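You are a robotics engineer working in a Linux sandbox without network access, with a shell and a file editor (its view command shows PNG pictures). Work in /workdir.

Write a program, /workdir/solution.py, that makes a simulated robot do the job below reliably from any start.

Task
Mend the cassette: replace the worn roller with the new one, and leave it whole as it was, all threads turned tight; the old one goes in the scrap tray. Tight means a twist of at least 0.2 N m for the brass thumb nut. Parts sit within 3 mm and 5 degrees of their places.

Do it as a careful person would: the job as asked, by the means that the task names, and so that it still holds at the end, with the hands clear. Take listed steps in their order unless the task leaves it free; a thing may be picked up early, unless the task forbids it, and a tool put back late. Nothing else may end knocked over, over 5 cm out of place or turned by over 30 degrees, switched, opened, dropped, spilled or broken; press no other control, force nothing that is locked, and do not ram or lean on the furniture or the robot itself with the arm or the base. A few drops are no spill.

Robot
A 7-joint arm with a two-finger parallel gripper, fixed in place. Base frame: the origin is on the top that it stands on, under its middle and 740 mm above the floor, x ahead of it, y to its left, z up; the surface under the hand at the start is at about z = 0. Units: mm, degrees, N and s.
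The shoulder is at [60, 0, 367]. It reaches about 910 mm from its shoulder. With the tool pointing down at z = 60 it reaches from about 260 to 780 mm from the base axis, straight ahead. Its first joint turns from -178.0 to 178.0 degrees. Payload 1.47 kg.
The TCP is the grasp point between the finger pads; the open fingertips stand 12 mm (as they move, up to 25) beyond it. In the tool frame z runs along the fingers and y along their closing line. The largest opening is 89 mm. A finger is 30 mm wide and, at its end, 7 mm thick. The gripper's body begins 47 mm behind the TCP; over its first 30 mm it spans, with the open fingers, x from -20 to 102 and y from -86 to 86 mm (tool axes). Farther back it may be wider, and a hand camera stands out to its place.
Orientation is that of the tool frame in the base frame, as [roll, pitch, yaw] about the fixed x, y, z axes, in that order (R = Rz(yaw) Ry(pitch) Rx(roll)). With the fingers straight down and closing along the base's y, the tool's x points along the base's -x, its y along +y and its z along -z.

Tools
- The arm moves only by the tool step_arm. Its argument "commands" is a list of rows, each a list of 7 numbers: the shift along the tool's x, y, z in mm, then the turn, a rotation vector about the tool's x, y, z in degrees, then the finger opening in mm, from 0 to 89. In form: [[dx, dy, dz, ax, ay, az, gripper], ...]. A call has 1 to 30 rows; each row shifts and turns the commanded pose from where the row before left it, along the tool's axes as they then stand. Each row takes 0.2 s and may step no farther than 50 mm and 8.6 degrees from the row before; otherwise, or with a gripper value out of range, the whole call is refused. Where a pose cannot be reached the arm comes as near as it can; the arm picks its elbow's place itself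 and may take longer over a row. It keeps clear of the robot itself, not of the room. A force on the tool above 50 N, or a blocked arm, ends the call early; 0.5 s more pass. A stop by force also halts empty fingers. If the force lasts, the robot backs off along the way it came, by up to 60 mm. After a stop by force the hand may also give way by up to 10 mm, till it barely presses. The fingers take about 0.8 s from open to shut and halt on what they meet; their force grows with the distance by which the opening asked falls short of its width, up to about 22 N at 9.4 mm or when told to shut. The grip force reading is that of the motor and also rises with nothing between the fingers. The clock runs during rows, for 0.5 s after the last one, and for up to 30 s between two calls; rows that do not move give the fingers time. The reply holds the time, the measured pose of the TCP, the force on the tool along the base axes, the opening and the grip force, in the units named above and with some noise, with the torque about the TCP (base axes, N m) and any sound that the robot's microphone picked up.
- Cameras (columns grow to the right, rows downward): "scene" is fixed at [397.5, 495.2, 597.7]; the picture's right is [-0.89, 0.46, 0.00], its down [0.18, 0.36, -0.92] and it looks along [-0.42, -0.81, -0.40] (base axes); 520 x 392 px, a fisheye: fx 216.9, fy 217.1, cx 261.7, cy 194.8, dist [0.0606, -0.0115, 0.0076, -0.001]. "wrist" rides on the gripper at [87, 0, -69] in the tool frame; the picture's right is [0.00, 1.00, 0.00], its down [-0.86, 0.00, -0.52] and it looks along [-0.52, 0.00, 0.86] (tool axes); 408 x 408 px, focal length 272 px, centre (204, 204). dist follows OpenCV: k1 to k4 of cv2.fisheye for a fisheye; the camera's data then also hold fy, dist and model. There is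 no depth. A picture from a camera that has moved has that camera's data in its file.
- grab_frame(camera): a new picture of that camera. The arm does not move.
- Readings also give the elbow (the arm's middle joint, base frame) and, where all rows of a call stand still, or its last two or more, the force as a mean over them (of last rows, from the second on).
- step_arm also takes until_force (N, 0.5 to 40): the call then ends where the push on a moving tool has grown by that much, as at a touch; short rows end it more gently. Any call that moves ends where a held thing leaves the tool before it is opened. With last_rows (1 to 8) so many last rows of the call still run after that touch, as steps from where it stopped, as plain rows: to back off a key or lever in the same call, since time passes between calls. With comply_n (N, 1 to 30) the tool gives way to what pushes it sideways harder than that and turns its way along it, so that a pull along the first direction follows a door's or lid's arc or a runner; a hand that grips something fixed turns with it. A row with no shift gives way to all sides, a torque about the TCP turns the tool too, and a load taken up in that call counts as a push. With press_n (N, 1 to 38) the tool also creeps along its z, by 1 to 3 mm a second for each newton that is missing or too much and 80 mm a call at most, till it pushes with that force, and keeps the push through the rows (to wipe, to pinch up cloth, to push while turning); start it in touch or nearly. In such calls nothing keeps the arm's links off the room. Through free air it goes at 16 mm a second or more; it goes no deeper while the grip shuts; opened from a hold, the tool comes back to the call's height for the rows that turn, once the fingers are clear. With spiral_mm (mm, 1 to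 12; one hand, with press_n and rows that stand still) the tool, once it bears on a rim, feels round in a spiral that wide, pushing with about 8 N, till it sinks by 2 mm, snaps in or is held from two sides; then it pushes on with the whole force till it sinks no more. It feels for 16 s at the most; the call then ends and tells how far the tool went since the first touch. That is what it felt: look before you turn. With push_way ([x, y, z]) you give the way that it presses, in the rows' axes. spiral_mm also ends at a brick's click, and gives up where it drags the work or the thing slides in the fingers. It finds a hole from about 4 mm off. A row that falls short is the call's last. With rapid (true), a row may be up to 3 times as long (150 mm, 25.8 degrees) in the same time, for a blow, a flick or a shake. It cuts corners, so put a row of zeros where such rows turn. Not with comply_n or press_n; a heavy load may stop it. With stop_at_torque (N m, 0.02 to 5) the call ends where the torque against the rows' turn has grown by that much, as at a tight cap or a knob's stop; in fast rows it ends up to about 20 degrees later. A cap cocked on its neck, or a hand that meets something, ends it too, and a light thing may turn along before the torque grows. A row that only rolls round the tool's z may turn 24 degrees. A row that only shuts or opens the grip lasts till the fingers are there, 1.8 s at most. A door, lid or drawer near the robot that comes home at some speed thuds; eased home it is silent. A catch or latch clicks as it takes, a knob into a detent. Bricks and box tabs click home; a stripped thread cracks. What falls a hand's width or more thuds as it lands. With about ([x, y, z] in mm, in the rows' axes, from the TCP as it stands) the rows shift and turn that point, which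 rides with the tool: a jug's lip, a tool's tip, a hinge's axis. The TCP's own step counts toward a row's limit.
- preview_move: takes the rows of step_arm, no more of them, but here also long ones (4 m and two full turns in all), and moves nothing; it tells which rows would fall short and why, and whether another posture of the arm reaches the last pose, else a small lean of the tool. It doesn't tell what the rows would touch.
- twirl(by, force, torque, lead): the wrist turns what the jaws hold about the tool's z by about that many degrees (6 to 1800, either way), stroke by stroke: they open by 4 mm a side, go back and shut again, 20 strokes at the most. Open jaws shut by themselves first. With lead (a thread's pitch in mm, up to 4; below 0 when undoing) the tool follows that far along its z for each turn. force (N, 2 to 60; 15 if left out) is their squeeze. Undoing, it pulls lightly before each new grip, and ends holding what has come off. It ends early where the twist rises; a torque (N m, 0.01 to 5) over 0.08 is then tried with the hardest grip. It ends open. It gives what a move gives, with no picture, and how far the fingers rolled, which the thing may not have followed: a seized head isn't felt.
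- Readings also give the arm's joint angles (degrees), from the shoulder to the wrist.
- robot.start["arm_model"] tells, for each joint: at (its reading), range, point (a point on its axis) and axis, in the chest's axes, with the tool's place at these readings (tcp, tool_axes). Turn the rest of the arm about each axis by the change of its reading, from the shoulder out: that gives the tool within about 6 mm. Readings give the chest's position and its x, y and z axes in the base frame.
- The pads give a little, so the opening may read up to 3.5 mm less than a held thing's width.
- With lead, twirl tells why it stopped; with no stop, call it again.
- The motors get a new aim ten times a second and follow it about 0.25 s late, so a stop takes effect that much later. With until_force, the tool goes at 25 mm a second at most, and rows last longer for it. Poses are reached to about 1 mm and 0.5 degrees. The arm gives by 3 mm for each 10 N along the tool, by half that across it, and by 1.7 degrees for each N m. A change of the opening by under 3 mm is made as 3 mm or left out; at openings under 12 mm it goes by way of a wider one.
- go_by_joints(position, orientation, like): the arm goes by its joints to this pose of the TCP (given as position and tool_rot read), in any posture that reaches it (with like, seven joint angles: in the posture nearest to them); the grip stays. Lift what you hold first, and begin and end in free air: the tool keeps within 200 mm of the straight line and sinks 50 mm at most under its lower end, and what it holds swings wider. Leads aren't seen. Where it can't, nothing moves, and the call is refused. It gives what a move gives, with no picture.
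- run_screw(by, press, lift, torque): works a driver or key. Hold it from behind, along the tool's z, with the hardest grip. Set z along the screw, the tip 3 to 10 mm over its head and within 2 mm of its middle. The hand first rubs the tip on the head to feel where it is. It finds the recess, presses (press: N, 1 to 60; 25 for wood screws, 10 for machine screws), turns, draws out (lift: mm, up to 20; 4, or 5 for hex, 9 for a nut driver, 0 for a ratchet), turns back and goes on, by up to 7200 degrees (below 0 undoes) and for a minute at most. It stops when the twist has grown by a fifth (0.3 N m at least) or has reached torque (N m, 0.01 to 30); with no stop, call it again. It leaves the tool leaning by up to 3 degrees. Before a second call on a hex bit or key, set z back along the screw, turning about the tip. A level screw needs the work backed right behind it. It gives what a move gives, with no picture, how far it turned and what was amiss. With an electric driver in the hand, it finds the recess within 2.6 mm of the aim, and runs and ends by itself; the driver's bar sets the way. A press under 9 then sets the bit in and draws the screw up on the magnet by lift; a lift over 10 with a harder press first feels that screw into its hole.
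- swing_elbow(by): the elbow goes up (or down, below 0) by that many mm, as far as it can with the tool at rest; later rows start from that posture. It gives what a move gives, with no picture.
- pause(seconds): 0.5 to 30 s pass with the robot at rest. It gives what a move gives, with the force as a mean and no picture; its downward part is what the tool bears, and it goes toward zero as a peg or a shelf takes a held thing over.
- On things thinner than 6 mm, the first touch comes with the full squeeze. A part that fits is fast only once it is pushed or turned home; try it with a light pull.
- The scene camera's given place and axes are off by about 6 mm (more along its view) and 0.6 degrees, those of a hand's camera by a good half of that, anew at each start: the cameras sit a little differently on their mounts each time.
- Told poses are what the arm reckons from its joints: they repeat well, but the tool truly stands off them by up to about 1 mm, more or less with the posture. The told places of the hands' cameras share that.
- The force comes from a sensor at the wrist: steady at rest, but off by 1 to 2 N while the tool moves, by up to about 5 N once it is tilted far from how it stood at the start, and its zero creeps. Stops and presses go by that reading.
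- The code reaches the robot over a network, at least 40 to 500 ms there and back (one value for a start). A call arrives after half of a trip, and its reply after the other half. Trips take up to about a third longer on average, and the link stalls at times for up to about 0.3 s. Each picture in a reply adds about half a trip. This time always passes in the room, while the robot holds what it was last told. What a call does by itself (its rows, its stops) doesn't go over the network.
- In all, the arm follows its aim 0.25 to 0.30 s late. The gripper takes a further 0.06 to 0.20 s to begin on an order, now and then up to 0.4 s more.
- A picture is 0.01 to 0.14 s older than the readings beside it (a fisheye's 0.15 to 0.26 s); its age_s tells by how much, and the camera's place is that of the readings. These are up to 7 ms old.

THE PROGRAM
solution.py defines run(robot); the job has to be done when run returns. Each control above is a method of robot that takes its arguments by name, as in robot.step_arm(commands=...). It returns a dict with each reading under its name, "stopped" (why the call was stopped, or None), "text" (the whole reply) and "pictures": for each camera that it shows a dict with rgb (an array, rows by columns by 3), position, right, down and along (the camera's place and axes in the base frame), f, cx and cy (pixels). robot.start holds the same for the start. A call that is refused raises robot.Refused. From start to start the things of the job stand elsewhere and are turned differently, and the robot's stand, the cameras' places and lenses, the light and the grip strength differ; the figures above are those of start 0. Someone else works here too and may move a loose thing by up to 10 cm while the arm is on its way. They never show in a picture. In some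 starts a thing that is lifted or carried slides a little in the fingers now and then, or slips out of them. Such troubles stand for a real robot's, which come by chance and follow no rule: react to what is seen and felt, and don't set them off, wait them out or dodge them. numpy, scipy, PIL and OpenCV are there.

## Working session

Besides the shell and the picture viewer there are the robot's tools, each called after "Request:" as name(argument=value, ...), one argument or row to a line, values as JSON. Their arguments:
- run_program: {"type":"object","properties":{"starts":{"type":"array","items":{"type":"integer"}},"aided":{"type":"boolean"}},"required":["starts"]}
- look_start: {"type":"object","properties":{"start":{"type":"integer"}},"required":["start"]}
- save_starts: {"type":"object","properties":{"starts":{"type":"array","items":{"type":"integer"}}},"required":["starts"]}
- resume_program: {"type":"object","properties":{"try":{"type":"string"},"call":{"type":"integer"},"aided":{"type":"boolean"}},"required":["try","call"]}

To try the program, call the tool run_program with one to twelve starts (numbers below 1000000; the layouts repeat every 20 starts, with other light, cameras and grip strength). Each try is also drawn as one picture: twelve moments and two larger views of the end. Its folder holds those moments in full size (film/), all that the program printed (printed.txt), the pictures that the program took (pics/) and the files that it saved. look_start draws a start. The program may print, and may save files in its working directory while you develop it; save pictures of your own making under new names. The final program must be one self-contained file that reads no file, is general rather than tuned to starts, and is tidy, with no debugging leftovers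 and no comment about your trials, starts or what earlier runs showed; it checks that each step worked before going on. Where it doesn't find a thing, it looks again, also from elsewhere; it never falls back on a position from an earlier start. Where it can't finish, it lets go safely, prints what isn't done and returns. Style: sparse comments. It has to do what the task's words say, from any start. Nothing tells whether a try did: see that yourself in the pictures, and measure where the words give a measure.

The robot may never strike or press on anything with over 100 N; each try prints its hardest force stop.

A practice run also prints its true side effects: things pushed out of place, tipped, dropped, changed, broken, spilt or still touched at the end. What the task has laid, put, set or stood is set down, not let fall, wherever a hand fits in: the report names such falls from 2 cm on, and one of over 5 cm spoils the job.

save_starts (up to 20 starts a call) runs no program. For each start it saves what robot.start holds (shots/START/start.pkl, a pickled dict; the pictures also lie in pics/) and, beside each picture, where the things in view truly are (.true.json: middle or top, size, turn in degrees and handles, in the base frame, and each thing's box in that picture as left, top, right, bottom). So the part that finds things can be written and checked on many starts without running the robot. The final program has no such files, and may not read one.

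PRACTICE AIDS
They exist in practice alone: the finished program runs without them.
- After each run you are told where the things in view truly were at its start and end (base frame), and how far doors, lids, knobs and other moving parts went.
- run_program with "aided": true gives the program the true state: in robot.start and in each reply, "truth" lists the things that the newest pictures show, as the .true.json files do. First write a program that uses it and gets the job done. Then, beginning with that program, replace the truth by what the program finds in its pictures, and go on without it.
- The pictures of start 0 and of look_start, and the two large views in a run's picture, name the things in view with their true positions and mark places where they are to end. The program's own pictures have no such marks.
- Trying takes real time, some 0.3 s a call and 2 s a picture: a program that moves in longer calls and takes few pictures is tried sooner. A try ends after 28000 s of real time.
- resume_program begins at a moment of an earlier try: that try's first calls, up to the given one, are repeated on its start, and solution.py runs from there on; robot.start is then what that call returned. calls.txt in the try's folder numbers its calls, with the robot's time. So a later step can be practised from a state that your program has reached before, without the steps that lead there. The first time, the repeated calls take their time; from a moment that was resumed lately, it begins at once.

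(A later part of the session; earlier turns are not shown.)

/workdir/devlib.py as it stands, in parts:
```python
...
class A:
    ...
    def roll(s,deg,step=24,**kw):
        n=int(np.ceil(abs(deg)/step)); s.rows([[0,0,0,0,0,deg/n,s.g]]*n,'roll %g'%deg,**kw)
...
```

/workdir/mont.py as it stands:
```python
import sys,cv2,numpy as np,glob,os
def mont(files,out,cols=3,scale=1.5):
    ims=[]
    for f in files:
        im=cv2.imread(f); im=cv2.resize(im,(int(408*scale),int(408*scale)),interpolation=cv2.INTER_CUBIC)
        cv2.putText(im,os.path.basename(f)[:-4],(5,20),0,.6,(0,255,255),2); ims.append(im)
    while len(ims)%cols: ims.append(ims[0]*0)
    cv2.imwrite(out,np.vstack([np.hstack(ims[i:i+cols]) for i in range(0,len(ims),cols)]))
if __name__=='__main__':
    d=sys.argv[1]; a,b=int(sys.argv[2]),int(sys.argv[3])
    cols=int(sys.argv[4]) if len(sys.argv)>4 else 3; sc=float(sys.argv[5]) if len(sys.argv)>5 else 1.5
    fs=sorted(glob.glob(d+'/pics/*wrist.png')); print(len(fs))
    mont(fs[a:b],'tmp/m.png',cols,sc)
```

```bash
mkdir -p /workdir/src; cd /workdir; cat > src/a_vision.py <<'E'
"""Replaces the worn roller of the cassette, seeing with the wrist camera. Units: mm, degrees, N."""
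import cv2
import numpy as np
from scipy.optimize import least_squares
from scipy.spatial.transform import Rotation

# The cassette's frame has x along the bars and its origin on the table, between the studs.
BAR_Y, BAR_TOP, NUT_TOP, PIN_X = 32.0, 58.0, 70.0, 100.0
AXLE_Z, SLOTS, ROLLER_RADIUS = 44.0, (-140.0, -60.0, 60.0, 140.0), 27.0
CASSETTE_HALF = (200.0, 55.0)


class Failed(Exception):
    """The job cannot go on."""


def pose(position=(0, 0, 0), turn=(0, 0, 0)):
    """A 4 x 4 pose from a position and a rotation vector."""
    result = np.eye(4)
    result[:3, :3] = Rotation.from_rotvec(np.radians(turn)).as_matrix()
    result[:3, 3] = position
    return result


def flat(x, y, z, yaw=0.0):
    return pose((x, y, z), (0, 0, yaw))


def inverse(frame):
    return np.linalg.inv(frame)


def apply(frame, points):
    return np.asarray(points, float) @ frame[:3, :3].T + frame[:3, 3]


def yaw_of(frame):
    return np.degrees(np.arctan2(frame[1, 0], frame[0, 0]))


def turn_of(frame):
    return np.degrees(Rotation.from_matrix(frame[:3, :3]).as_rotvec())


def wrap(angle, period=360.0):
    return (angle + period / 2) % period - period / 2


def ring(radius, centre, axis=2, count=24):
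    angles = np.arange(count) * 2 * np.pi / count
    points = np.column_stack([radius * np.cos(angles), radius * np.sin(angles), np.zeros(count)])
    return np.roll(points, axis + 1, axis=1) + centre


def grid(xs, ys, zs):
    return np.stack(np.meshgrid(xs, ys, zs, indexing='ij'), -1).reshape(-1, 3).astype(float)


def sample(image, pixels):
    pixels = np.clip(pixels, -10, 10000).astype(np.float32)
    return cv2.remap(image, pixels[..., 0], pixels[..., 1], cv2.INTER_LINEAR)


class Camera:
    """What is learned about the wrist camera: its colour balance, mount and the fingers' place."""

    def __init__(self, pictures):
        stack = np.array([picture['rgb'] for picture in pictures], np.float32)
        brightest = cv2.GaussianBlur(stack.max(axis=(0, 3)), (0, 0), 1.5)
        dark = brightest < 0.55 * np.median(brightest)
        dark[:len(dark) * 11 // 20] = False
        grey = stack[:, cv2.erode(dark.astype(np.uint8), np.ones((7, 7))) > 0].mean(axis=(0, 1))
        self.gain = grey.mean() / grey
        self.fingers = cv2.dilate(dark.astype(np.uint8), np.ones((13, 13))) > 0
        self.mount = np.eye(4)


class View:
    """One picture with its camera pose, colour classes and the shades that edges are sought in."""

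    def __init__(self, picture, camera, hidden=None):
        self.camera = camera
        axes = np.column_stack([picture[key] for key in ('right', 'down', 'along')])
        self.told = pose(picture['position'], np.degrees(Rotation.from_matrix(axes).as_rotvec()))
        self.f = picture['f']
        self.centre = np.array([picture['cx'], picture['cy']]) - 0.5
        rgb = picture['rgb'].astype(np.float32) * camera.gain
        rgb *= 130 / np.percentile(rgb[:240, :, 1], 70)
        r, g, b = cv2.split(cv2.GaussianBlur(rgb, (0, 0), 0.7))
        self.shade = {'warm': r - b, 'red': r - g, 'grey': 2 * r - g - b, 'light': g}
        green, blue = np.log((g + 4) / (r + 4)), np.log((b + 4) / (g + 4))
        classes = {
            'seen': np.ones(r.shape, bool),
            'mat': (green > 0.17) & (np.abs(blue) < 0.2),
            'yellow': (blue < -0.35) & (green > -0.55) & (green < 0.05),
            'red': (green < -0.6) & (blue > -0.3),
            'black': (np.abs(green) < 0.15) & (np.abs(blue) < 0.2) & (g < 75),
        }
        classes['brass'] = classes['yellow'] | ((blue < -0.05) & (green < 0.1) & (g > 170))
        clear = ~(camera.fingers if hidden is None else hidden)
        self.mask = {name: (mask & clear).astype(np.float32) for name, mask in classes.items()}

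    @property
    def pose(self):
        return self.told @ self.camera.mount

    def project(self, points, mount=None):
        local = apply(inverse(self.pose if mount is None else self.told @ mount), points)
        return self.centre + self.f * local[..., :2] / np.maximum(local[..., 2:], 1.0)


class Plan:
    """A square of a level plane, on which the pictures are laid out as seen from above."""

    def __init__(self, frame, half, cell):
        self.frame, self.cell = frame, cell
        self.axis = np.arange(-half, half + cell / 2, cell)
        self.x, self.y = np.meshgrid(self.axis, self.axis)
        self.points = apply(frame, np.dstack([self.x, self.y, 0 * self.x]))

    def share(self, views, name):
        """The share of the views that show the class at each cell, and where any view sees."""
        hits, seen = np.zeros((2,) + self.x.shape, np.float32)
        for view in views:
            pixels = view.project(self.points)
            offset = self.points - view.pose[:3, 3]
            steep = np.hypot(offset[..., 0], offset[..., 1]) < -2.0 * offset[..., 2]
            hits += sample(view.mask[name], pixels) * steep
            seen += sample(view.mask['seen'], pixels) * steep
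        return hits / np.maximum(seen, 0.5), seen > 0.5

    def peaks(self, image, shape, half, yaws=(0,), count=1, apart=40.0):
        """The best (score, pose) of a template; shape(x, y) gives its inside and its surround."""
        axis = np.arange(-(half // self.cell), half // self.cell + 1) * self.cell
        x, y = np.meshgrid(axis, axis)
        best, best_yaw = np.full(image.shape, -9.0), np.zeros(image.shape)
        for yaw in yaws:
            c, s = np.cos(np.radians(yaw)), np.sin(np.radians(yaw))
            inside, around = shape(c * x + s * y, c * y - s * x)
            kernel = (inside / inside.sum() - around / around.sum()).astype(np.float32)
            score = cv2.filter2D(image, -1, kernel, borderType=cv2.BORDER_CONSTANT)
            best_yaw[score > best] = yaw
            best = np.maximum(best, score)
        found = []
        for _ in range(count):
            at = np.unravel_index(best.argmax(), best.shape)
            found.append((best[at], self.frame @ flat(self.x[at], self.y[at], 0, best_yaw[at])))
            best[np.hypot(self.x - self.x[at], self.y - self.y[at]) < apart] = -9.0
        return found


def box_shape(half_x, half_y, gap, width):
    def shape(x, y):
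        outside = np.maximum(np.abs(x) - half_x, np.abs(y) - half_y)
        return outside <= 0, (outside > gap) & (outside <= gap + width)
    return shape


def disc_shape(radius, gap, width):
    def shape(x, y):
        outside = np.hypot(x, y) - radius
        return outside <= 0, (outside > gap) & (outside <= gap + width)
    return shape


def bars_shape(x, y):
    inside, around = box_shape(165, 9, 7, 14)(x, np.abs(y) - BAR_Y)
    return inside, around


def find_edges(view, frame, outline, reach):
    """Seeks the edge across a convex outline: model points, normals, found pixels, contrasts."""
    points, shade, sign = outline
    points = points[apply(inverse(view.pose) @ frame, points)[:, 2] > 25]
    if len(points) < 3:
        return None
    corners = view.project(apply(frame, points))
    hull = cv2.convexHull(corners.astype(np.float32), returnPoints=False)[:, 0]
    after = np.roll(hull, -1)
    sides = corners[after] - corners[hull]
    lengths = np.linalg.norm(sides, axis=1) + 1e-9
    ends = np.cumsum(lengths)
    stations = np.linspace(0, ends[-1], int(np.clip(ends[-1] / 2.5, 16, 800)), endpoint=False)
    side = np.searchsorted(ends, stations, side='right')
    part = (1 - (ends[side] - stations) / lengths[side])[:, None]
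    model = points[hull[side]] * (1 - part) + points[after[side]] * part
    normals = sides[side][:, ::-1] * (1, -1) / lengths[side, None]
    pixels = view.project(apply(frame, model))
    steps = np.arange(-reach - 1.5, reach + 1.6, 0.5)
    lines = pixels[:, None] + normals[:, None] * steps[:, None]
    clear = sample(view.mask['seen'], lines).min(axis=1) > 0.99
    if not clear.any():
        return None
    profiles = sign * sample(view.shade[shade], lines[clear])
    drop = profiles[:, :-4] - profiles[:, 4:]
    steps = steps[2:-2]
    at = (drop * np.exp(-0.3 * (steps / reach) ** 2))[:, 1:-1].argmax(axis=1) + 1
    before, peak, beyond = (drop[np.arange(len(at)), at + k] for k in (-1, 0, 1))
    shift = steps[at] + 0.25 * np.clip((beyond - before) / np.maximum(2 * peak - before - beyond, 1e-3), -1, 1)
    return model[clear], normals[clear], pixels[clear] + normals[clear] * shift[:, None], peak


def fit_outlines(views, outlines, start, leeway, reaches=(6, 4, 2.5, 2)):
    """Fits a pose to the edges in the views. leeway is the doubt in its own three shifts and
    turns. Gives the pose and, for each outline, the share of its edge that was met."""
    leeway, change = np.asarray(leeway, float), np.zeros(6)

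    def moved(by):
        return start @ pose(by[:3] * leeway[:3], by[3:] * leeway[3:])

    def misses(by):
        frame = moved(by)
        return np.concatenate([((view.project(apply(frame, model)) - found) * normals).sum(axis=1)
                               for _, view, (model, normals, found, _) in edges])

    for reach in reaches:
        edges = [(k, view, find_edges(view, moved(change), outline, reach))
                 for view in views for k, outline in enumerate(outlines)]
        edges = [edge for edge in edges if edge[2] is not None]
        if not edges:
            return start, np.zeros(len(outlines))
        contrast = np.concatenate([edge[2][3] for edge in edges])
        trust = np.clip(contrast / 20, 0, 1) ** 2
        miss = misses(change)
        slopes = np.column_stack([(misses(change + 1e-3 * step) - miss) / 1e-3 for step in np.eye(6)])
        step = np.zeros(6)
        for scale in np.geomspace(reach, reach / 4, 5):
            weights = trust / (1 + ((miss + slopes @ step) / scale) ** 2) ** 2
            step = -np.linalg.solve(slopes.T @ (slopes * weights[:, None]) + np.eye(6),
                                    slopes.T @ (miss * weights) + change)
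        change = change + step
    met = (np.abs(misses(change)) < 1.2) & (contrast > 7)
    owner = np.concatenate([np.full(len(edge[2][3]), edge[0]) for edge in edges])
    return moved(change), np.array([met[owner == k].sum() / max((owner == k).sum(), 12)
                                    for k in range(len(outlines))])


def find_hole(view, frame, radius, reach):
    """The pose of a round mark in a yellow face, within reach of the frame, or None."""
    plan = Plan(frame, reach + 9, 0.5)
    warm = sample(view.shade['warm'], view.project(plan.points))
    if sample(view.mask['seen'], view.project(plan.points[None, len(warm) // 2, [len(warm) // 2]])).min() < 1:
        return None
    level = np.percentile(warm, 85)
    if level < 15:
        return None
    warm = np.clip(warm / level, 0, 1)
    score = None
    for angle in np.arange(8) * np.pi / 4:
        shift = np.float32([[1, 0, 2 * (radius + 2.8) * np.cos(angle)], [0, 1, 2 * (radius + 2.8) * np.sin(angle)]])
        side = cv2.warpAffine(cv2.GaussianBlur(warm, (0, 0), 2), shift, warm.shape)
        score = side if score is None else np.minimum(score, side)
    score = score - cv2.GaussianBlur(warm, (0, 0), radius)
    score[np.hypot(plan.x, plan.y) > reach] = -1
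    at = np.unravel_index(score.argmax(), score.shape)
    if score[at] < 0.1:
        return None
    guess = frame @ pose((plan.x[at], plan.y[at], 0))
    hole, met = fit_outlines([view], [(ring(radius, 0), 'warm', -1)], guess, (5, 5, 0, 0, 0, 0), (2.5, 2, 2))
    return hole if met[0] > 0.7 else None


def find_cassette(views):
    """A rough pose from the two yellow bars, with its score."""
    plan = Plan(flat(0, 0, BAR_TOP - 2), 950, 5.0)
    score, frame = plan.peaks(plan.share(views, 'yellow')[0], bars_shape, 195, np.arange(0, 180, 4))[0]
    plan = Plan(frame, 220, 2.0)
    score, frame = plan.peaks(plan.share(views, 'yellow')[0], bars_shape, 195, np.arange(-3, 3.1, 0.5))[0]
    return score, flat(*frame[:2, 3], 0, yaw_of(frame))


MARKS = np.array([(x, y, BAR_TOP if x else NUT_TOP) for y in (-BAR_Y, BAR_Y) for x in (-PIN_X, 0, PIN_X)])


def calibrate(views, camera, cassette):
    """Fits the camera's mount and the cassette's pose to the pins and studs seen in the views."""
    guess = np.zeros(10)
    leeway = np.array([4, 4, 4, 0.4, 0.4, 0.4, 30, 30, 0.1, 10])

    def unpack(values):
        return pose(values[:3], values[3:6]), cassette @ flat(*values[6:])

    def misses(values):
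        mount, frame = unpack(values)
        return np.concatenate([(view.project(apply(frame, mark), mount) - pixel) / 0.3
                               for view, mark, pixel in sightings] + [values / leeway])

    for reach in (14, 4):
        sightings = []
        for view in views:
            for mark in MARKS:
                hole = find_hole(view, unpack(guess)[1] @ pose(mark), 3.4, reach)
                if hole is not None:
                    sightings.append((view, mark, view.project(hole[:3, 3])))
        if len(sightings) < 2 * len(views):
            return None
        guess = least_squares(misses, guess, loss='soft_l1').x
        camera.mount = unpack(guess)[0]
    global DBG; DBG = (guess, misses(guess)[:-10].reshape(-1, 2) * .3, sightings)
    return unpack(guess)[1] if np.median(np.abs(misses(guess)[:-10])) < 2 else None
E
cat > t_cal.py <<'E'
import sys,pickle,time; sys.path.insert(0,'src')
import a_vision as V
from a_vision import *
np.set_printoptions(precision=2,suppress=True,linewidth=200)
for s in range(10):
    st,sh=pickle.load(open(f'runs/011_start{s}/shots.pkl','rb'))
    cam=Camera([x[1] for x in sh[:4]])
    vs=[View(x[1],cam) for x in sh]
    T=[t for x in sh for t in x[3]]
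    rs=np.array(sorted({tuple(t['centre']) for t in T if t['name'].startswith(('brass','keeper'))})); c=rs.mean(0)[:2]; yaw=[t['yaw'] for t in T if t['name'].startswith('keeper')][0]
    t0=time.time()
    def err(f): return np.array([*(f[:2,3]-c),f[2,3],wrap(yaw_of(f)-yaw,180)])
    sc,f=find_cassette(vs[:4]); sc2,f2=find_cassette(vs[4:8]); t1=time.time()
    f3=calibrate(vs[8:],cam,f2)
    g,m,si=V.DBG
    print(s,'%.2f'%sc,err(f),'%.2f'%sc2,err(f2),'cal',err(f3),g[:6],len(si),'rms %.2f max %.2f'%(np.sqrt((m**2).mean()),np.abs(m).max()),'%.1f %.1f'%(t1-t0,time.time()-t1))
E
python3 t_cal.py
```

```text
0 0.93 [0.5 2.  0.  0. ] 0.98 [1.89 0.56 0.   0.  ] cal [-0.2   0.18 -0.    0.42] [ 1.55  1.34  0.52  0.12 -0.02 -0.03] 11 rms 0.57 max 1.33 1.2 0.2
1 0.98 [ 0.   0.   0.  -0.5] 0.97 [0. 0. 0. 0.] cal [-0.37 -0.46 -0.   -0.12] [-0.74 -0.02 -5.08  0.02  0.19  0.12] 17 rms 0.38 max 0.75 1.3 0.2
2 0.93 [1.5 1.5 0.  0. ] 0.94 [1.5 1.5 0.  0. ] cal [ 0.19  0.67 -0.   -0.04] [ 1.25  4.69 -0.15  0.29 -0.16 -0.12] 14 rms 0.40 max 1.32 1.3 0.2
3 0.97 [0.5 2.  0.  0. ] 0.97 [ 0.55 -0.17  0.   -0.5 ] cal [-0.54 -0.24  0.   -0.27] [-2.96 -0.29  2.25  0.07 -0.06  0.01] 10 rms 0.49 max 1.38 1.2 0.2
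4 0.94 [0. 0. 0. 0.] 0.96 [0. 0. 0. 0.] cal [-0.76 -0.02 -0.    0.65] [ 2.37  1.08  0.31  0.07 -0.06 -0.09] 13 rms 0.33 max 1.02 1.3 0.2
5 0.88 [-3.   -0.07  0.   -2.  ] 0.91 [0. 0. 0. 0.] cal [-0.76 -0.35 -0.    0.49] [ 3.59 -1.72 -4.35 -0.27  0.02 -0.02] 12 rms 0.30 max 0.94 1.2 0.2
6 0.97 [ 0.   0.   0.  -0.5] 0.98 [0. 0. 0. 0.] cal [ 0.73 -0.19 -0.   -0.09] [-0.95  1.91 -3.7   0.33 -0.14 -0.05] 10 rms 0.43 max 1.58 1.1 0.2
7 0.97 [0.07 2.   0.   0.  ] 0.97 [0.07 2.   0.   0.  ] cal [-0.03 -0.33  0.    0.24] [ 3.   -1.6  -0.11  0.08 -0.16 -0.13] 19 rms 0.35 max 0.99 1.2 0.2
8 0.99 [0.  0.  0.  0.5] 0.98 [0.  0.  0.  0.5] cal [-0.39 -0.13 -0.    0.66] [ 0.28  1.37 -1.45  0.31 -0.26 -0.14] 12 rms 0.42 max 1.74 1.2 0.2
9 0.95 [ 0. -2.  0.  0.] 0.96 [ 0. -2.  0.  0.] cal [-0.65  0.03  0.    0.09] [-1.57  0.41  3.63 -0.23  0.    0.06] 11 rms 0.52 max 1.56 1.2 0.2
```

```bash
cd /workdir; cat > t_cal2.py <<'E'
import sys,pickle,time; sys.path.insert(0,'src')
import a_vision as V
from a_vision import *
np.set_printoptions(precision=2,suppress=True,linewidth=200)
rows=[]
for s in (0,3,6,8,2,5):
    st,sh=pickle.load(open(f'runs/011_start{s}/shots.pkl','rb'))
    cam=Camera([x[1] for x in sh[:4]])
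    vs=[View(x[1],cam) for x in sh]
    sc2,f2=find_cassette(vs[4:8])
    f3=calibrate(vs[8:],cam,f2)
    g,m,si=V.DBG
    tiles=[]
    for v,x in zip(vs[8:],sh[8:]):
        for mk in MARKS:
            px=v.project(apply(f3,mk))
            K=6;N=11
            M=np.float32([[1/K,0,px[0]-N+.5/K],[0,1/K,px[1]-N+.5/K]])
            t=cv2.warpAffine(x[1]['rgb'][...,::-1],M,(2*N*K,2*N*K),flags=cv2.WARP_INVERSE_MAP|cv2.INTER_CUBIC).copy()
            cv2.drawMarker(t,(N*K,N*K),(255,0,0),0,8,1)
            for vv,mm,p in si:
                if vv is v and (mm==mk).all():
                    q=((p-px)*K+N*K); cv2.circle(t,(int(round(q[0])),int(round(q[1]))),2,(0,0,255),-1)
            tiles.append(t)
    rows+= [np.hstack(tiles[:12]),np.hstack(tiles[12:])]
cv2.imwrite('tmp/m.png',np.vstack(rows))
E
python3 t_cal2.py
```

```text
(no output)
```

View /workdir/tmp/m.png

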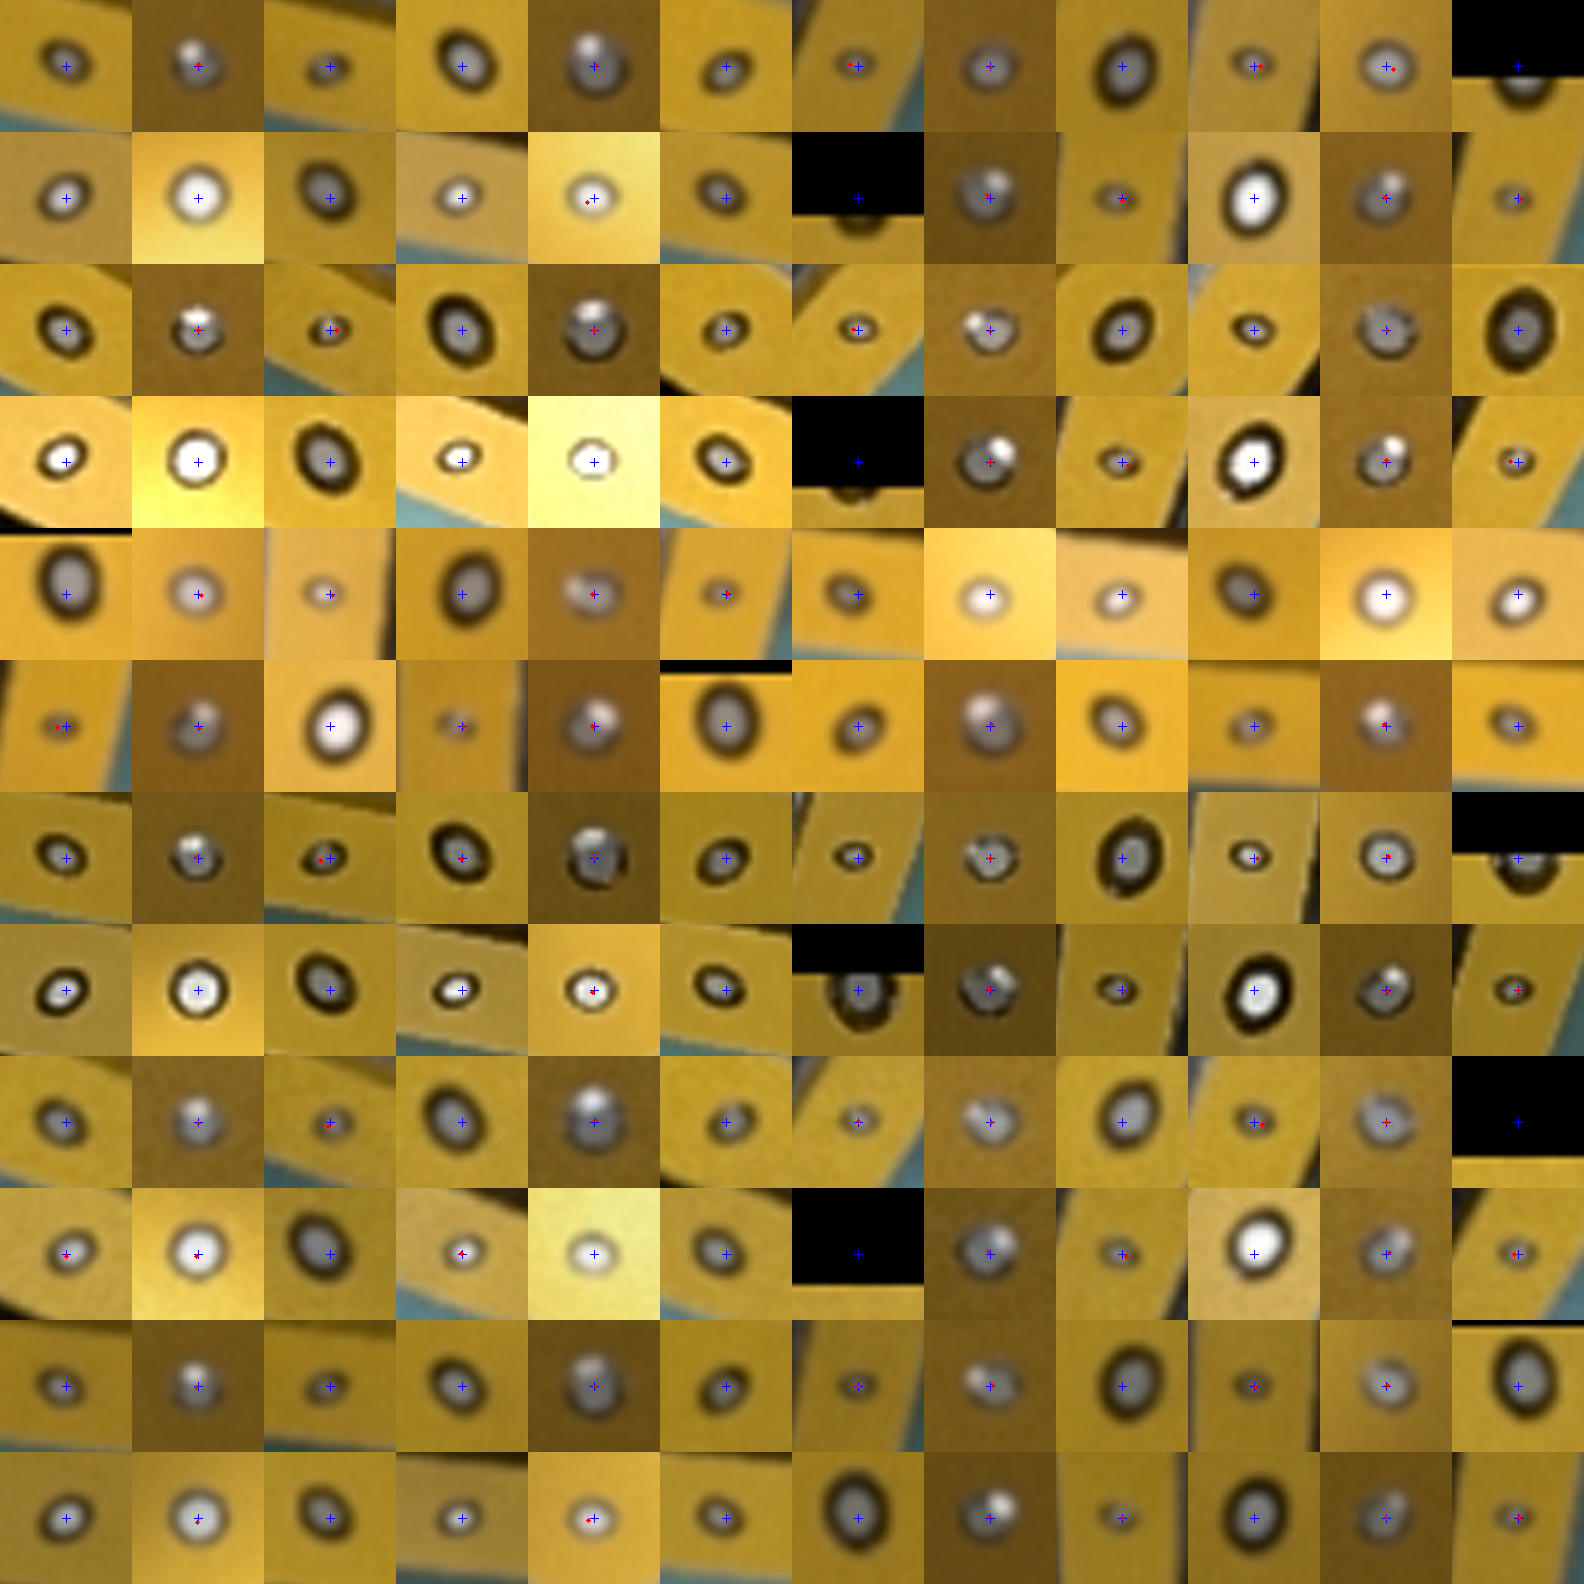

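```bash
cd /workdir; python3 - <<'E'
s=open('src/a_vision.py').read()
a=s.index('def find_hole'); b=s.index('def find_cassette')
s=s[:a]+'''def find_hole(view, frame, reach):
    """The middle of a round hole in a yellow face, within reach of the frame, or None."""
    plan = Plan(frame, reach + 9, 0.5)
    pixels = view.project(plan.points)
    warm = sample(view.shade['warm'], pixels) * (sample(view.mask['seen'], pixels) > 0.99)
    soft = cv2.GaussianBlur(warm, (0, 0), 2)
    around = np.min([np.roll(soft, np.round(12 * step[:2]).astype(int), (0, 1)) for step in ring(1, 0, count=12)], axis=0)
    depth = (around - soft) / (np.maximum(around, 0) + 15)
    depth[np.hypot(plan.x, plan.y) > reach] = 0
    at = np.unravel_index(depth.argmax(), depth.shape)
    if depth[at] < 0.25:
        return None
    middle = np.array([plan.x[at], plan.y[at]])
    basis = np.dstack([np.ones_like(warm), plan.x, plan.y])
    for _ in range(4):
        distance = np.hypot(plan.x - middle[0], plan.y - middle[1])
        rim = (distance > 5) & (distance < 6.5)
        face = basis @ np.linalg.lstsq(basis[rim], warm[rim], rcond=None)[0]
        weight = np.clip(0.8 - warm / np.maximum(face, 5), 0, 0.5) * (distance < 5.5)
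        if weight.sum() < 10:
            return None
        middle = np.array([(weight * plan.x).sum(), (weight * plan.y).sum()]) / weight.sum()
    global RAD; RAD.append((frame[2,3],np.sqrt((weight > .25).sum() / 4 / np.pi)))
    return apply(frame, (*middle, 0))

RAD=[]
'''+s[b:]
s=s.replace("pose(mark), 3.4, reach)","pose(mark), reach)").replace("view.project(hole[:3, 3])","view.project(hole)")
open('src/a_vision.py','w').write(s)
E
cat >> t_cal.py <<'E'
R=np.array(V.RAD); print([ (np.median(R[k,1]),R[k,1].std()) for k in (R[:,0]<60,R[:,0]>60)])
E
python3 t_cal.py; sed -i 's/\]\]) - 0.5/]]) - 0.0/; s/picture\[.cy.\]\]) - 0.5/picture["cy"]]) - 0.0/' src/a_vision.py; grep -n '"cy"' src/a_vision.py; python3 t_cal.py
```

```text
0 0.93 [0.5 2.  0.  0. ] 0.98 [1.89 0.56 0.   0.  ] cal [-0.    0.15 -0.    0.16] [ 1.47  1.51  0.62  0.14  0.02 -0.01] 22 rms 0.26 max 0.81 1.2 0.1
1 0.98 [ 0.   0.   0.  -0.5] 0.97 [0. 0. 0. 0.] cal [-0.35 -0.37 -0.   -0.17] [-0.68 -0.09 -5.06 -0.01  0.17  0.11] 23 rms 0.13 max 0.31 1.2 0.1
2 0.93 [1.5 1.5 0.  0. ] 0.94 [1.5 1.5 0.  0. ] cal [ 0.32  0.66 -0.    0.05] [ 1.5   3.33  1.01 -0.09 -0.23 -0.15] 22 rms 0.20 max 0.64 1.3 0.1
3 0.97 [0.5 2.  0.  0. ] 0.97 [ 0.55 -0.17  0.   -0.5 ] cal [-0.38 -0.22  0.   -0.3 ] [-3.44 -0.6   2.31 -0.04  0.09  0.11] 23 rms 0.24 max 1.01 1.2 0.1
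4 0.94 [0. 0. 0. 0.] 0.96 [0. 0. 0. 0.] cal [-0.61  0.09 -0.    0.31] [ 1.62  0.73  0.59 -0.02  0.16  0.02] 22 rms 0.23 max 0.57 1.2 0.1
5 0.88 [-3.   -0.07  0.   -2.  ] 0.91 [0. 0. 0. 0.] cal [-0.54 -0.34 -0.    0.29] [ 2.63 -2.42 -3.9  -0.46  0.28  0.12] 23 rms 0.22 max 0.55 1.2 0.1
6 0.97 [ 0.   0.   0.  -0.5] 0.98 [0. 0. 0. 0.] cal [ 0.56 -0.36 -0.   -0.4 ] [-1.53  0.28 -2.93 -0.06  0.06  0.04] 22 rms 0.25 max 0.58 1.2 0.1
7 0.97 [0.07 2.   0.   0.  ] 0.97 [0.07 2.   0.   0.  ] cal [ 0.13 -0.37  0.    0.15] [ 3.07 -1.64  0.07  0.04 -0.16 -0.13] 22 rms 0.18 max 0.46 1.2 0.1
8 0.99 [0.  0.  0.  0.5] 0.98 [0.  0.  0.  0.5] cal [-0.39 -0.04 -0.    0.28] [-0.91  0.74 -1.3   0.12  0.07  0.06] 22 rms 0.15 max 0.53 1.2 0.1
9 0.95 [ 0. -2.  0.  0.] 0.96 [ 0. -2.  0.  0.] cal [-0.57 -0.17  0.    0.04] [-2.05  0.62  3.7  -0.15  0.14  0.18] 22 rms 0.27 max 0.65 1.2 0.1
[(np.float64(2.631205051777122), np.float64(0.19259644325580455)), (np.float64(3.2163754912903433), np.float64(0.17491331218202735))]
0 0.91 [-0.94  0.61  0.    0.  ] 0.97 [1.89 0.56 0.   0.  ] cal [-0.    0.15 -0.    0.13] [1.73 1.62 0.55 0.06 0.04 0.  ] 22 rms 0.26 max 0.81 1.2 0.1
1 0.97 [ 0.   0.   0.  -0.5] 0.97 [ 0.   0.   0.  -0.5] cal [-0.35 -0.37 -0.   -0.2 ] [-0.44  0.07 -5.15 -0.07  0.2   0.12] 23 rms 0.14 max 0.33 1.2 0.1
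2 0.91 [2.94 2.89 0.   0.  ] 0.92 [1.5 1.5 0.  0. ] cal [ 0.32  0.66 -0.    0.03] [ 1.76  3.47  0.93 -0.15 -0.21 -0.14] 22 rms 0.21 max 0.63 1.1 0.1
3 0.97 [0.5 2.  0.  0. ] 0.98 [ 0.55 -0.17  0.   -0.5 ] cal [-0.37 -0.22  0.   -0.33] [-3.19 -0.48  2.23 -0.1   0.11  0.13] 23 rms 0.27 max 1.29 1.2 0.2
4 0.91 [ 0.   0.   0.  -0.5] 0.93 [0.07 2.   0.   0.  ] cal [-0.61  0.09 -0.    0.29] [ 1.84  0.87  0.51 -0.09  0.19  0.03] 22 rms 0.23 max 0.51 1.2 0.1
5 0.86 [-5.  0.  0. -2.] 0.89 [0. 0. 0. 0.] cal [-0.54 -0.33 -0.    0.26] [ 2.88 -2.28 -3.99 -0.52  0.31  0.13] 23 rms 0.22 max 0.56 1.2 0.1
6 0.97 [ 0.   0.   0.  -0.5] 0.98 [0. 0. 0. 0.] cal [ 0.57 -0.37 -0.   -0.43] [-1.29  0.44 -3.   -0.12  0.09  0.05] 22 rms 0.25 max 0.53 1.2 0.1
7 0.97 [0.07 2.   0.   0.  ] 0.97 [0.07 2.   0.   0.  ] cal [ 0.13 -0.37  0.    0.12] [ 3.3  -1.49 -0.01 -0.02 -0.13 -0.12] 22 rms 0.19 max 0.54 1.2 0.1
8 0.99 [0.  0.  0.  0.5] 0.99 [0. 0. 0. 0.] cal [-0.39 -0.04 -0.    0.25] [-0.67  0.88 -1.37  0.06  0.09  0.07] 22 rms 0.15 max 0.52 1.1 0.1
9 0.93 [ 0. -2.  0.  0.] 0.94 [ 0. -2.  0.  0.] cal [-0.56 -0.17  0.    0.01] [-1.79  0.8   3.62 -0.2   0.16  0.2 ] 22 rms 0.27 max 0.68 1.1 0.1
[(np.float64(2.623622265127184), np.float64(0.1924795409838929)), (np.float64(3.210178212956639), np.float64(0.1741745533702953))]
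```

```bash
cd /workdir; sed -i 's/picture\["cy"\]\]) - 0.0/picture['"'cy'"']]) - 0.5/' src/a_vision.py; sed -i "s/picture\['cy'\]\]) - 0.0/picture['cy']]) - 0.5/" src/a_vision.py; grep -n "'cy'" src/a_vision.py; cat runs/002_start12/pics/$(ls runs/002_start12/pics | grep wrist.json | sed -n 2p); ls runs/002_start12/pics | grep wrist.png | tr '\n' ' '; python3 mont.py runs/002_start12 0 40 6 0.6; cat > tl.py <<'E'
import sys,pickle,time,json,glob; sys.path.insert(0,'src')
import numpy as np,cv2
np.set_printoptions(precision=2,suppress=True,linewidth=200)
def load(run,n):
    b=f'runs/{run}/pics/{n:03d}_wrist'
    d=json.load(open(b+'.json')); d['rgb']=cv2.imread(b+'.png')[...,::-1].copy(); return d
def nums(run): return [int(f.split('/')[-1].split('_')[0]) for f in sorted(glob.glob(f'runs/{run}/pics/*wrist.png'))]
E
```

```text
86:        self.centre = np.array([picture['cx'], picture['cy']]) - 0.5
{"position": [213.8, 189.6, 319.8], "right": [-0.0021, 1.0, -0.0006], "down": [0.8567, 0.0021, 0.5158], "along": [0.5158, 0.0006, -0.8567], "f": 272.3, "cx": 204.0, "cy": 204.0, "age_s": 0.11}000_wrist.png 002_wrist.png 004_wrist.png 006_wrist.png 009_wrist.png 011_wrist.png 014_wrist.png 017_wrist.png 019_wrist.png 022_wrist.png 024_wrist.png 030_wrist.png 032_wrist.png 034_wrist.png 14
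```

View /workdir/tmp/m.png

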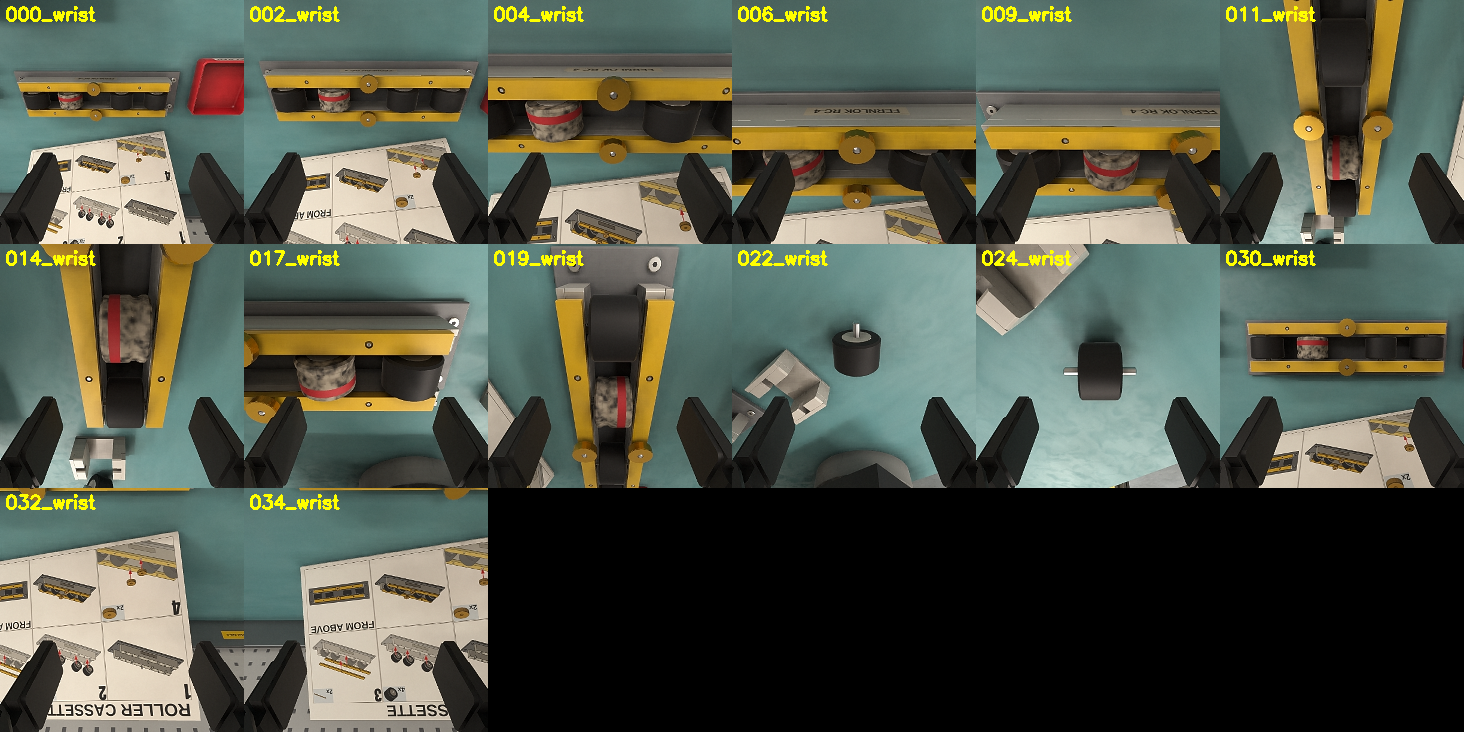

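```bash
cd /workdir; cat > t_parts.py <<'E'
from tl import *
import a_vision as V
from a_vision import *
P=[load('002_start12',n) for n in (0,2,4,11,17,19,22,30)]
cam=Camera([load('002_start12',n) for n in (0,2,22,24,32)])
vs=[View(p,cam) for p in P]
sc,f=find_cassette(vs[:2]); print(sc,f[:3,3],yaw_of(f))
f=calibrate([vs[i] for i in (1,2,3,4,5,7)],cam,f); g,m,si=V.DBG; print(f[:3,3],yaw_of(f),g,len(si),np.sqrt((m**2).mean()))
pickle.dump(cam,open('tmp/cam12.pkl','wb'))
def roller(w=18,c=3,hub=15):
    body=np.vstack([ring(r,(x,0,0),0,48) for x,r in ((-w,27-c),(-w+c,27),(w-c,27),(w,27-c))])
    return [(body,'light',-1),(ring(hub,(w,0,0),0),'light',1),(np.vstack([ring(4,(x,0,0),0,12) for x in (w,34)]),'grey',1)]
def draw(p,v,fr,outs,K=4,half=70):
    c=v.project(fr[:3,3]); 
    M=np.float32([[1/K,0,c[0]-half],[0,1/K,c[1]-half]])
    t=cv2.warpAffine(p['rgb'][...,::-1],M,(2*half*K,2*half*K),flags=cv2.WARP_INVERSE_MAP|cv2.INTER_CUBIC).copy()
    t=(255*(t/255)**.7).astype(np.uint8)
    for o in outs:
        e=find_edges(v,fr,o,2)
        if e is None: continue
        for q in (v.project(apply(fr,e[0]))-c+half)*K: cv2.circle(t,(int(round(q[0])),int(round(q[1]))),1,(0,0,255),-1)
        for q,k in zip((e[2]-c+half)*K,e[3]):
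            if k>7: cv2.circle(t,(int(round(q[0])),int(round(q[1]))),1,(0,255,0),-1)
    return t
if __name__=='__main__':
  tiles=[]
  ps=[load('002_start12',22),load('002_start12',24)]; vv=[View(p,cam) for p in ps]
  for w in (17,18,19):
   for c in (2,3,4):
    fr,met=fit_outlines(vv,roller(w,c)[:1],flat(280,-207,27,141),(10,10,1,0,1,10)); 
    e=[find_edges(v,fr,roller(w,c)[0],2) for v in vv]
    print(w,c,fr[:3,3],yaw_of(fr),met,[np.median(np.abs(((v.project(apply(fr,x[0]))-x[2])*x[1]).sum(1))).round(2) for v,x in zip(vv,e)])
  fr,met=fit_outlines(vv,roller()[:1],flat(280,-207,27,141),(10,10,1,0,1,10))
  if (vv[0].pose[:3,3]-fr[:3,3])@fr[:3,0]<0: fr=fr@flat(0,0,0,180)
  tiles+=[draw(p,v,fr,roller()) for p,v in zip(ps,vv)]
  none=np.zeros((408,408),bool)
  mount=pose((86.7,0,-69.8)); mount[:3,:3]=np.array([[0,1,0],[-.856,0,-.517],[-.517,0,.856]]).T
  p=load('007_start12',277); v=View(p,cam,none); tool=v.told@inverse(mount); print(tool[:3,3])
  st=tool@pose((0,0,15),(180,0,0))
  fr,met=fit_outlines([v],roller(),st,(3,1,3,0,3,1)); print((inverse(tool)@fr)[:3,3],met); tiles.append(draw(p,v,fr,roller(),3,93)[:,:]); tiles[-1]=cv2.copyMakeBorder(tiles[-1],0,2,0,2,0)
  cv2.imwrite('tmp/m.png',np.hstack(tiles))
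E
python3 t_parts.py
```

```text
0.9814918637275696 [328.   195.07   0.  ] 89.99999999999999
[329.53 190.04  -0.04] 90.02834283745605 [-1.97  0.83  4.65  0.02 -0.36 -0.09 -5.03 -1.53 -0.04  0.03] 30 0.4599266660749102
17 2 [ 280.5  -206.67   27.46] 142.9070390069958 [0.69] [np.float64(0.41), np.float64(0.88)]
17 3 [ 280.27 -206.22   27.77] 141.87657004092978 [0.54] [np.float64(1.01), np.float64(1.25)]
17 4 [ 280.17 -205.57   28.93] 135.92216501557402 [0.43] [np.float64(1.16), np.float64(1.54)]
18 2 [ 280.07 -206.91   26.83] 141.2169546103611 [0.9] [np.float64(0.25), np.float64(0.17)]
18 3 [ 280.57 -206.75   27.46] 141.7498293641008 [0.88] [np.float64(0.39), np.float64(0.12)]
18 4 [ 280.94 -206.74   27.69] 142.20016019639806 [0.66] [np.float64(0.9), np.float64(0.25)]
19 2 [ 280.29 -207.18   26.75] 140.0033039380731 [0.61] [np.float64(0.75), np.float64(0.63)]
19 3 [ 280.23 -206.9    27.01] 139.69115151861806 [0.75] [np.float64(0.25), np.float64(0.55)]
19 4 [ 279.82 -206.59   26.97] 141.8827846381583 [0.72] [np.float64(0.34), np.float64(0.75)]
[ 277.86 -206.97  148.71]
[ 2.51  0.09 12.26] [0.51 0.39 0.13]
```

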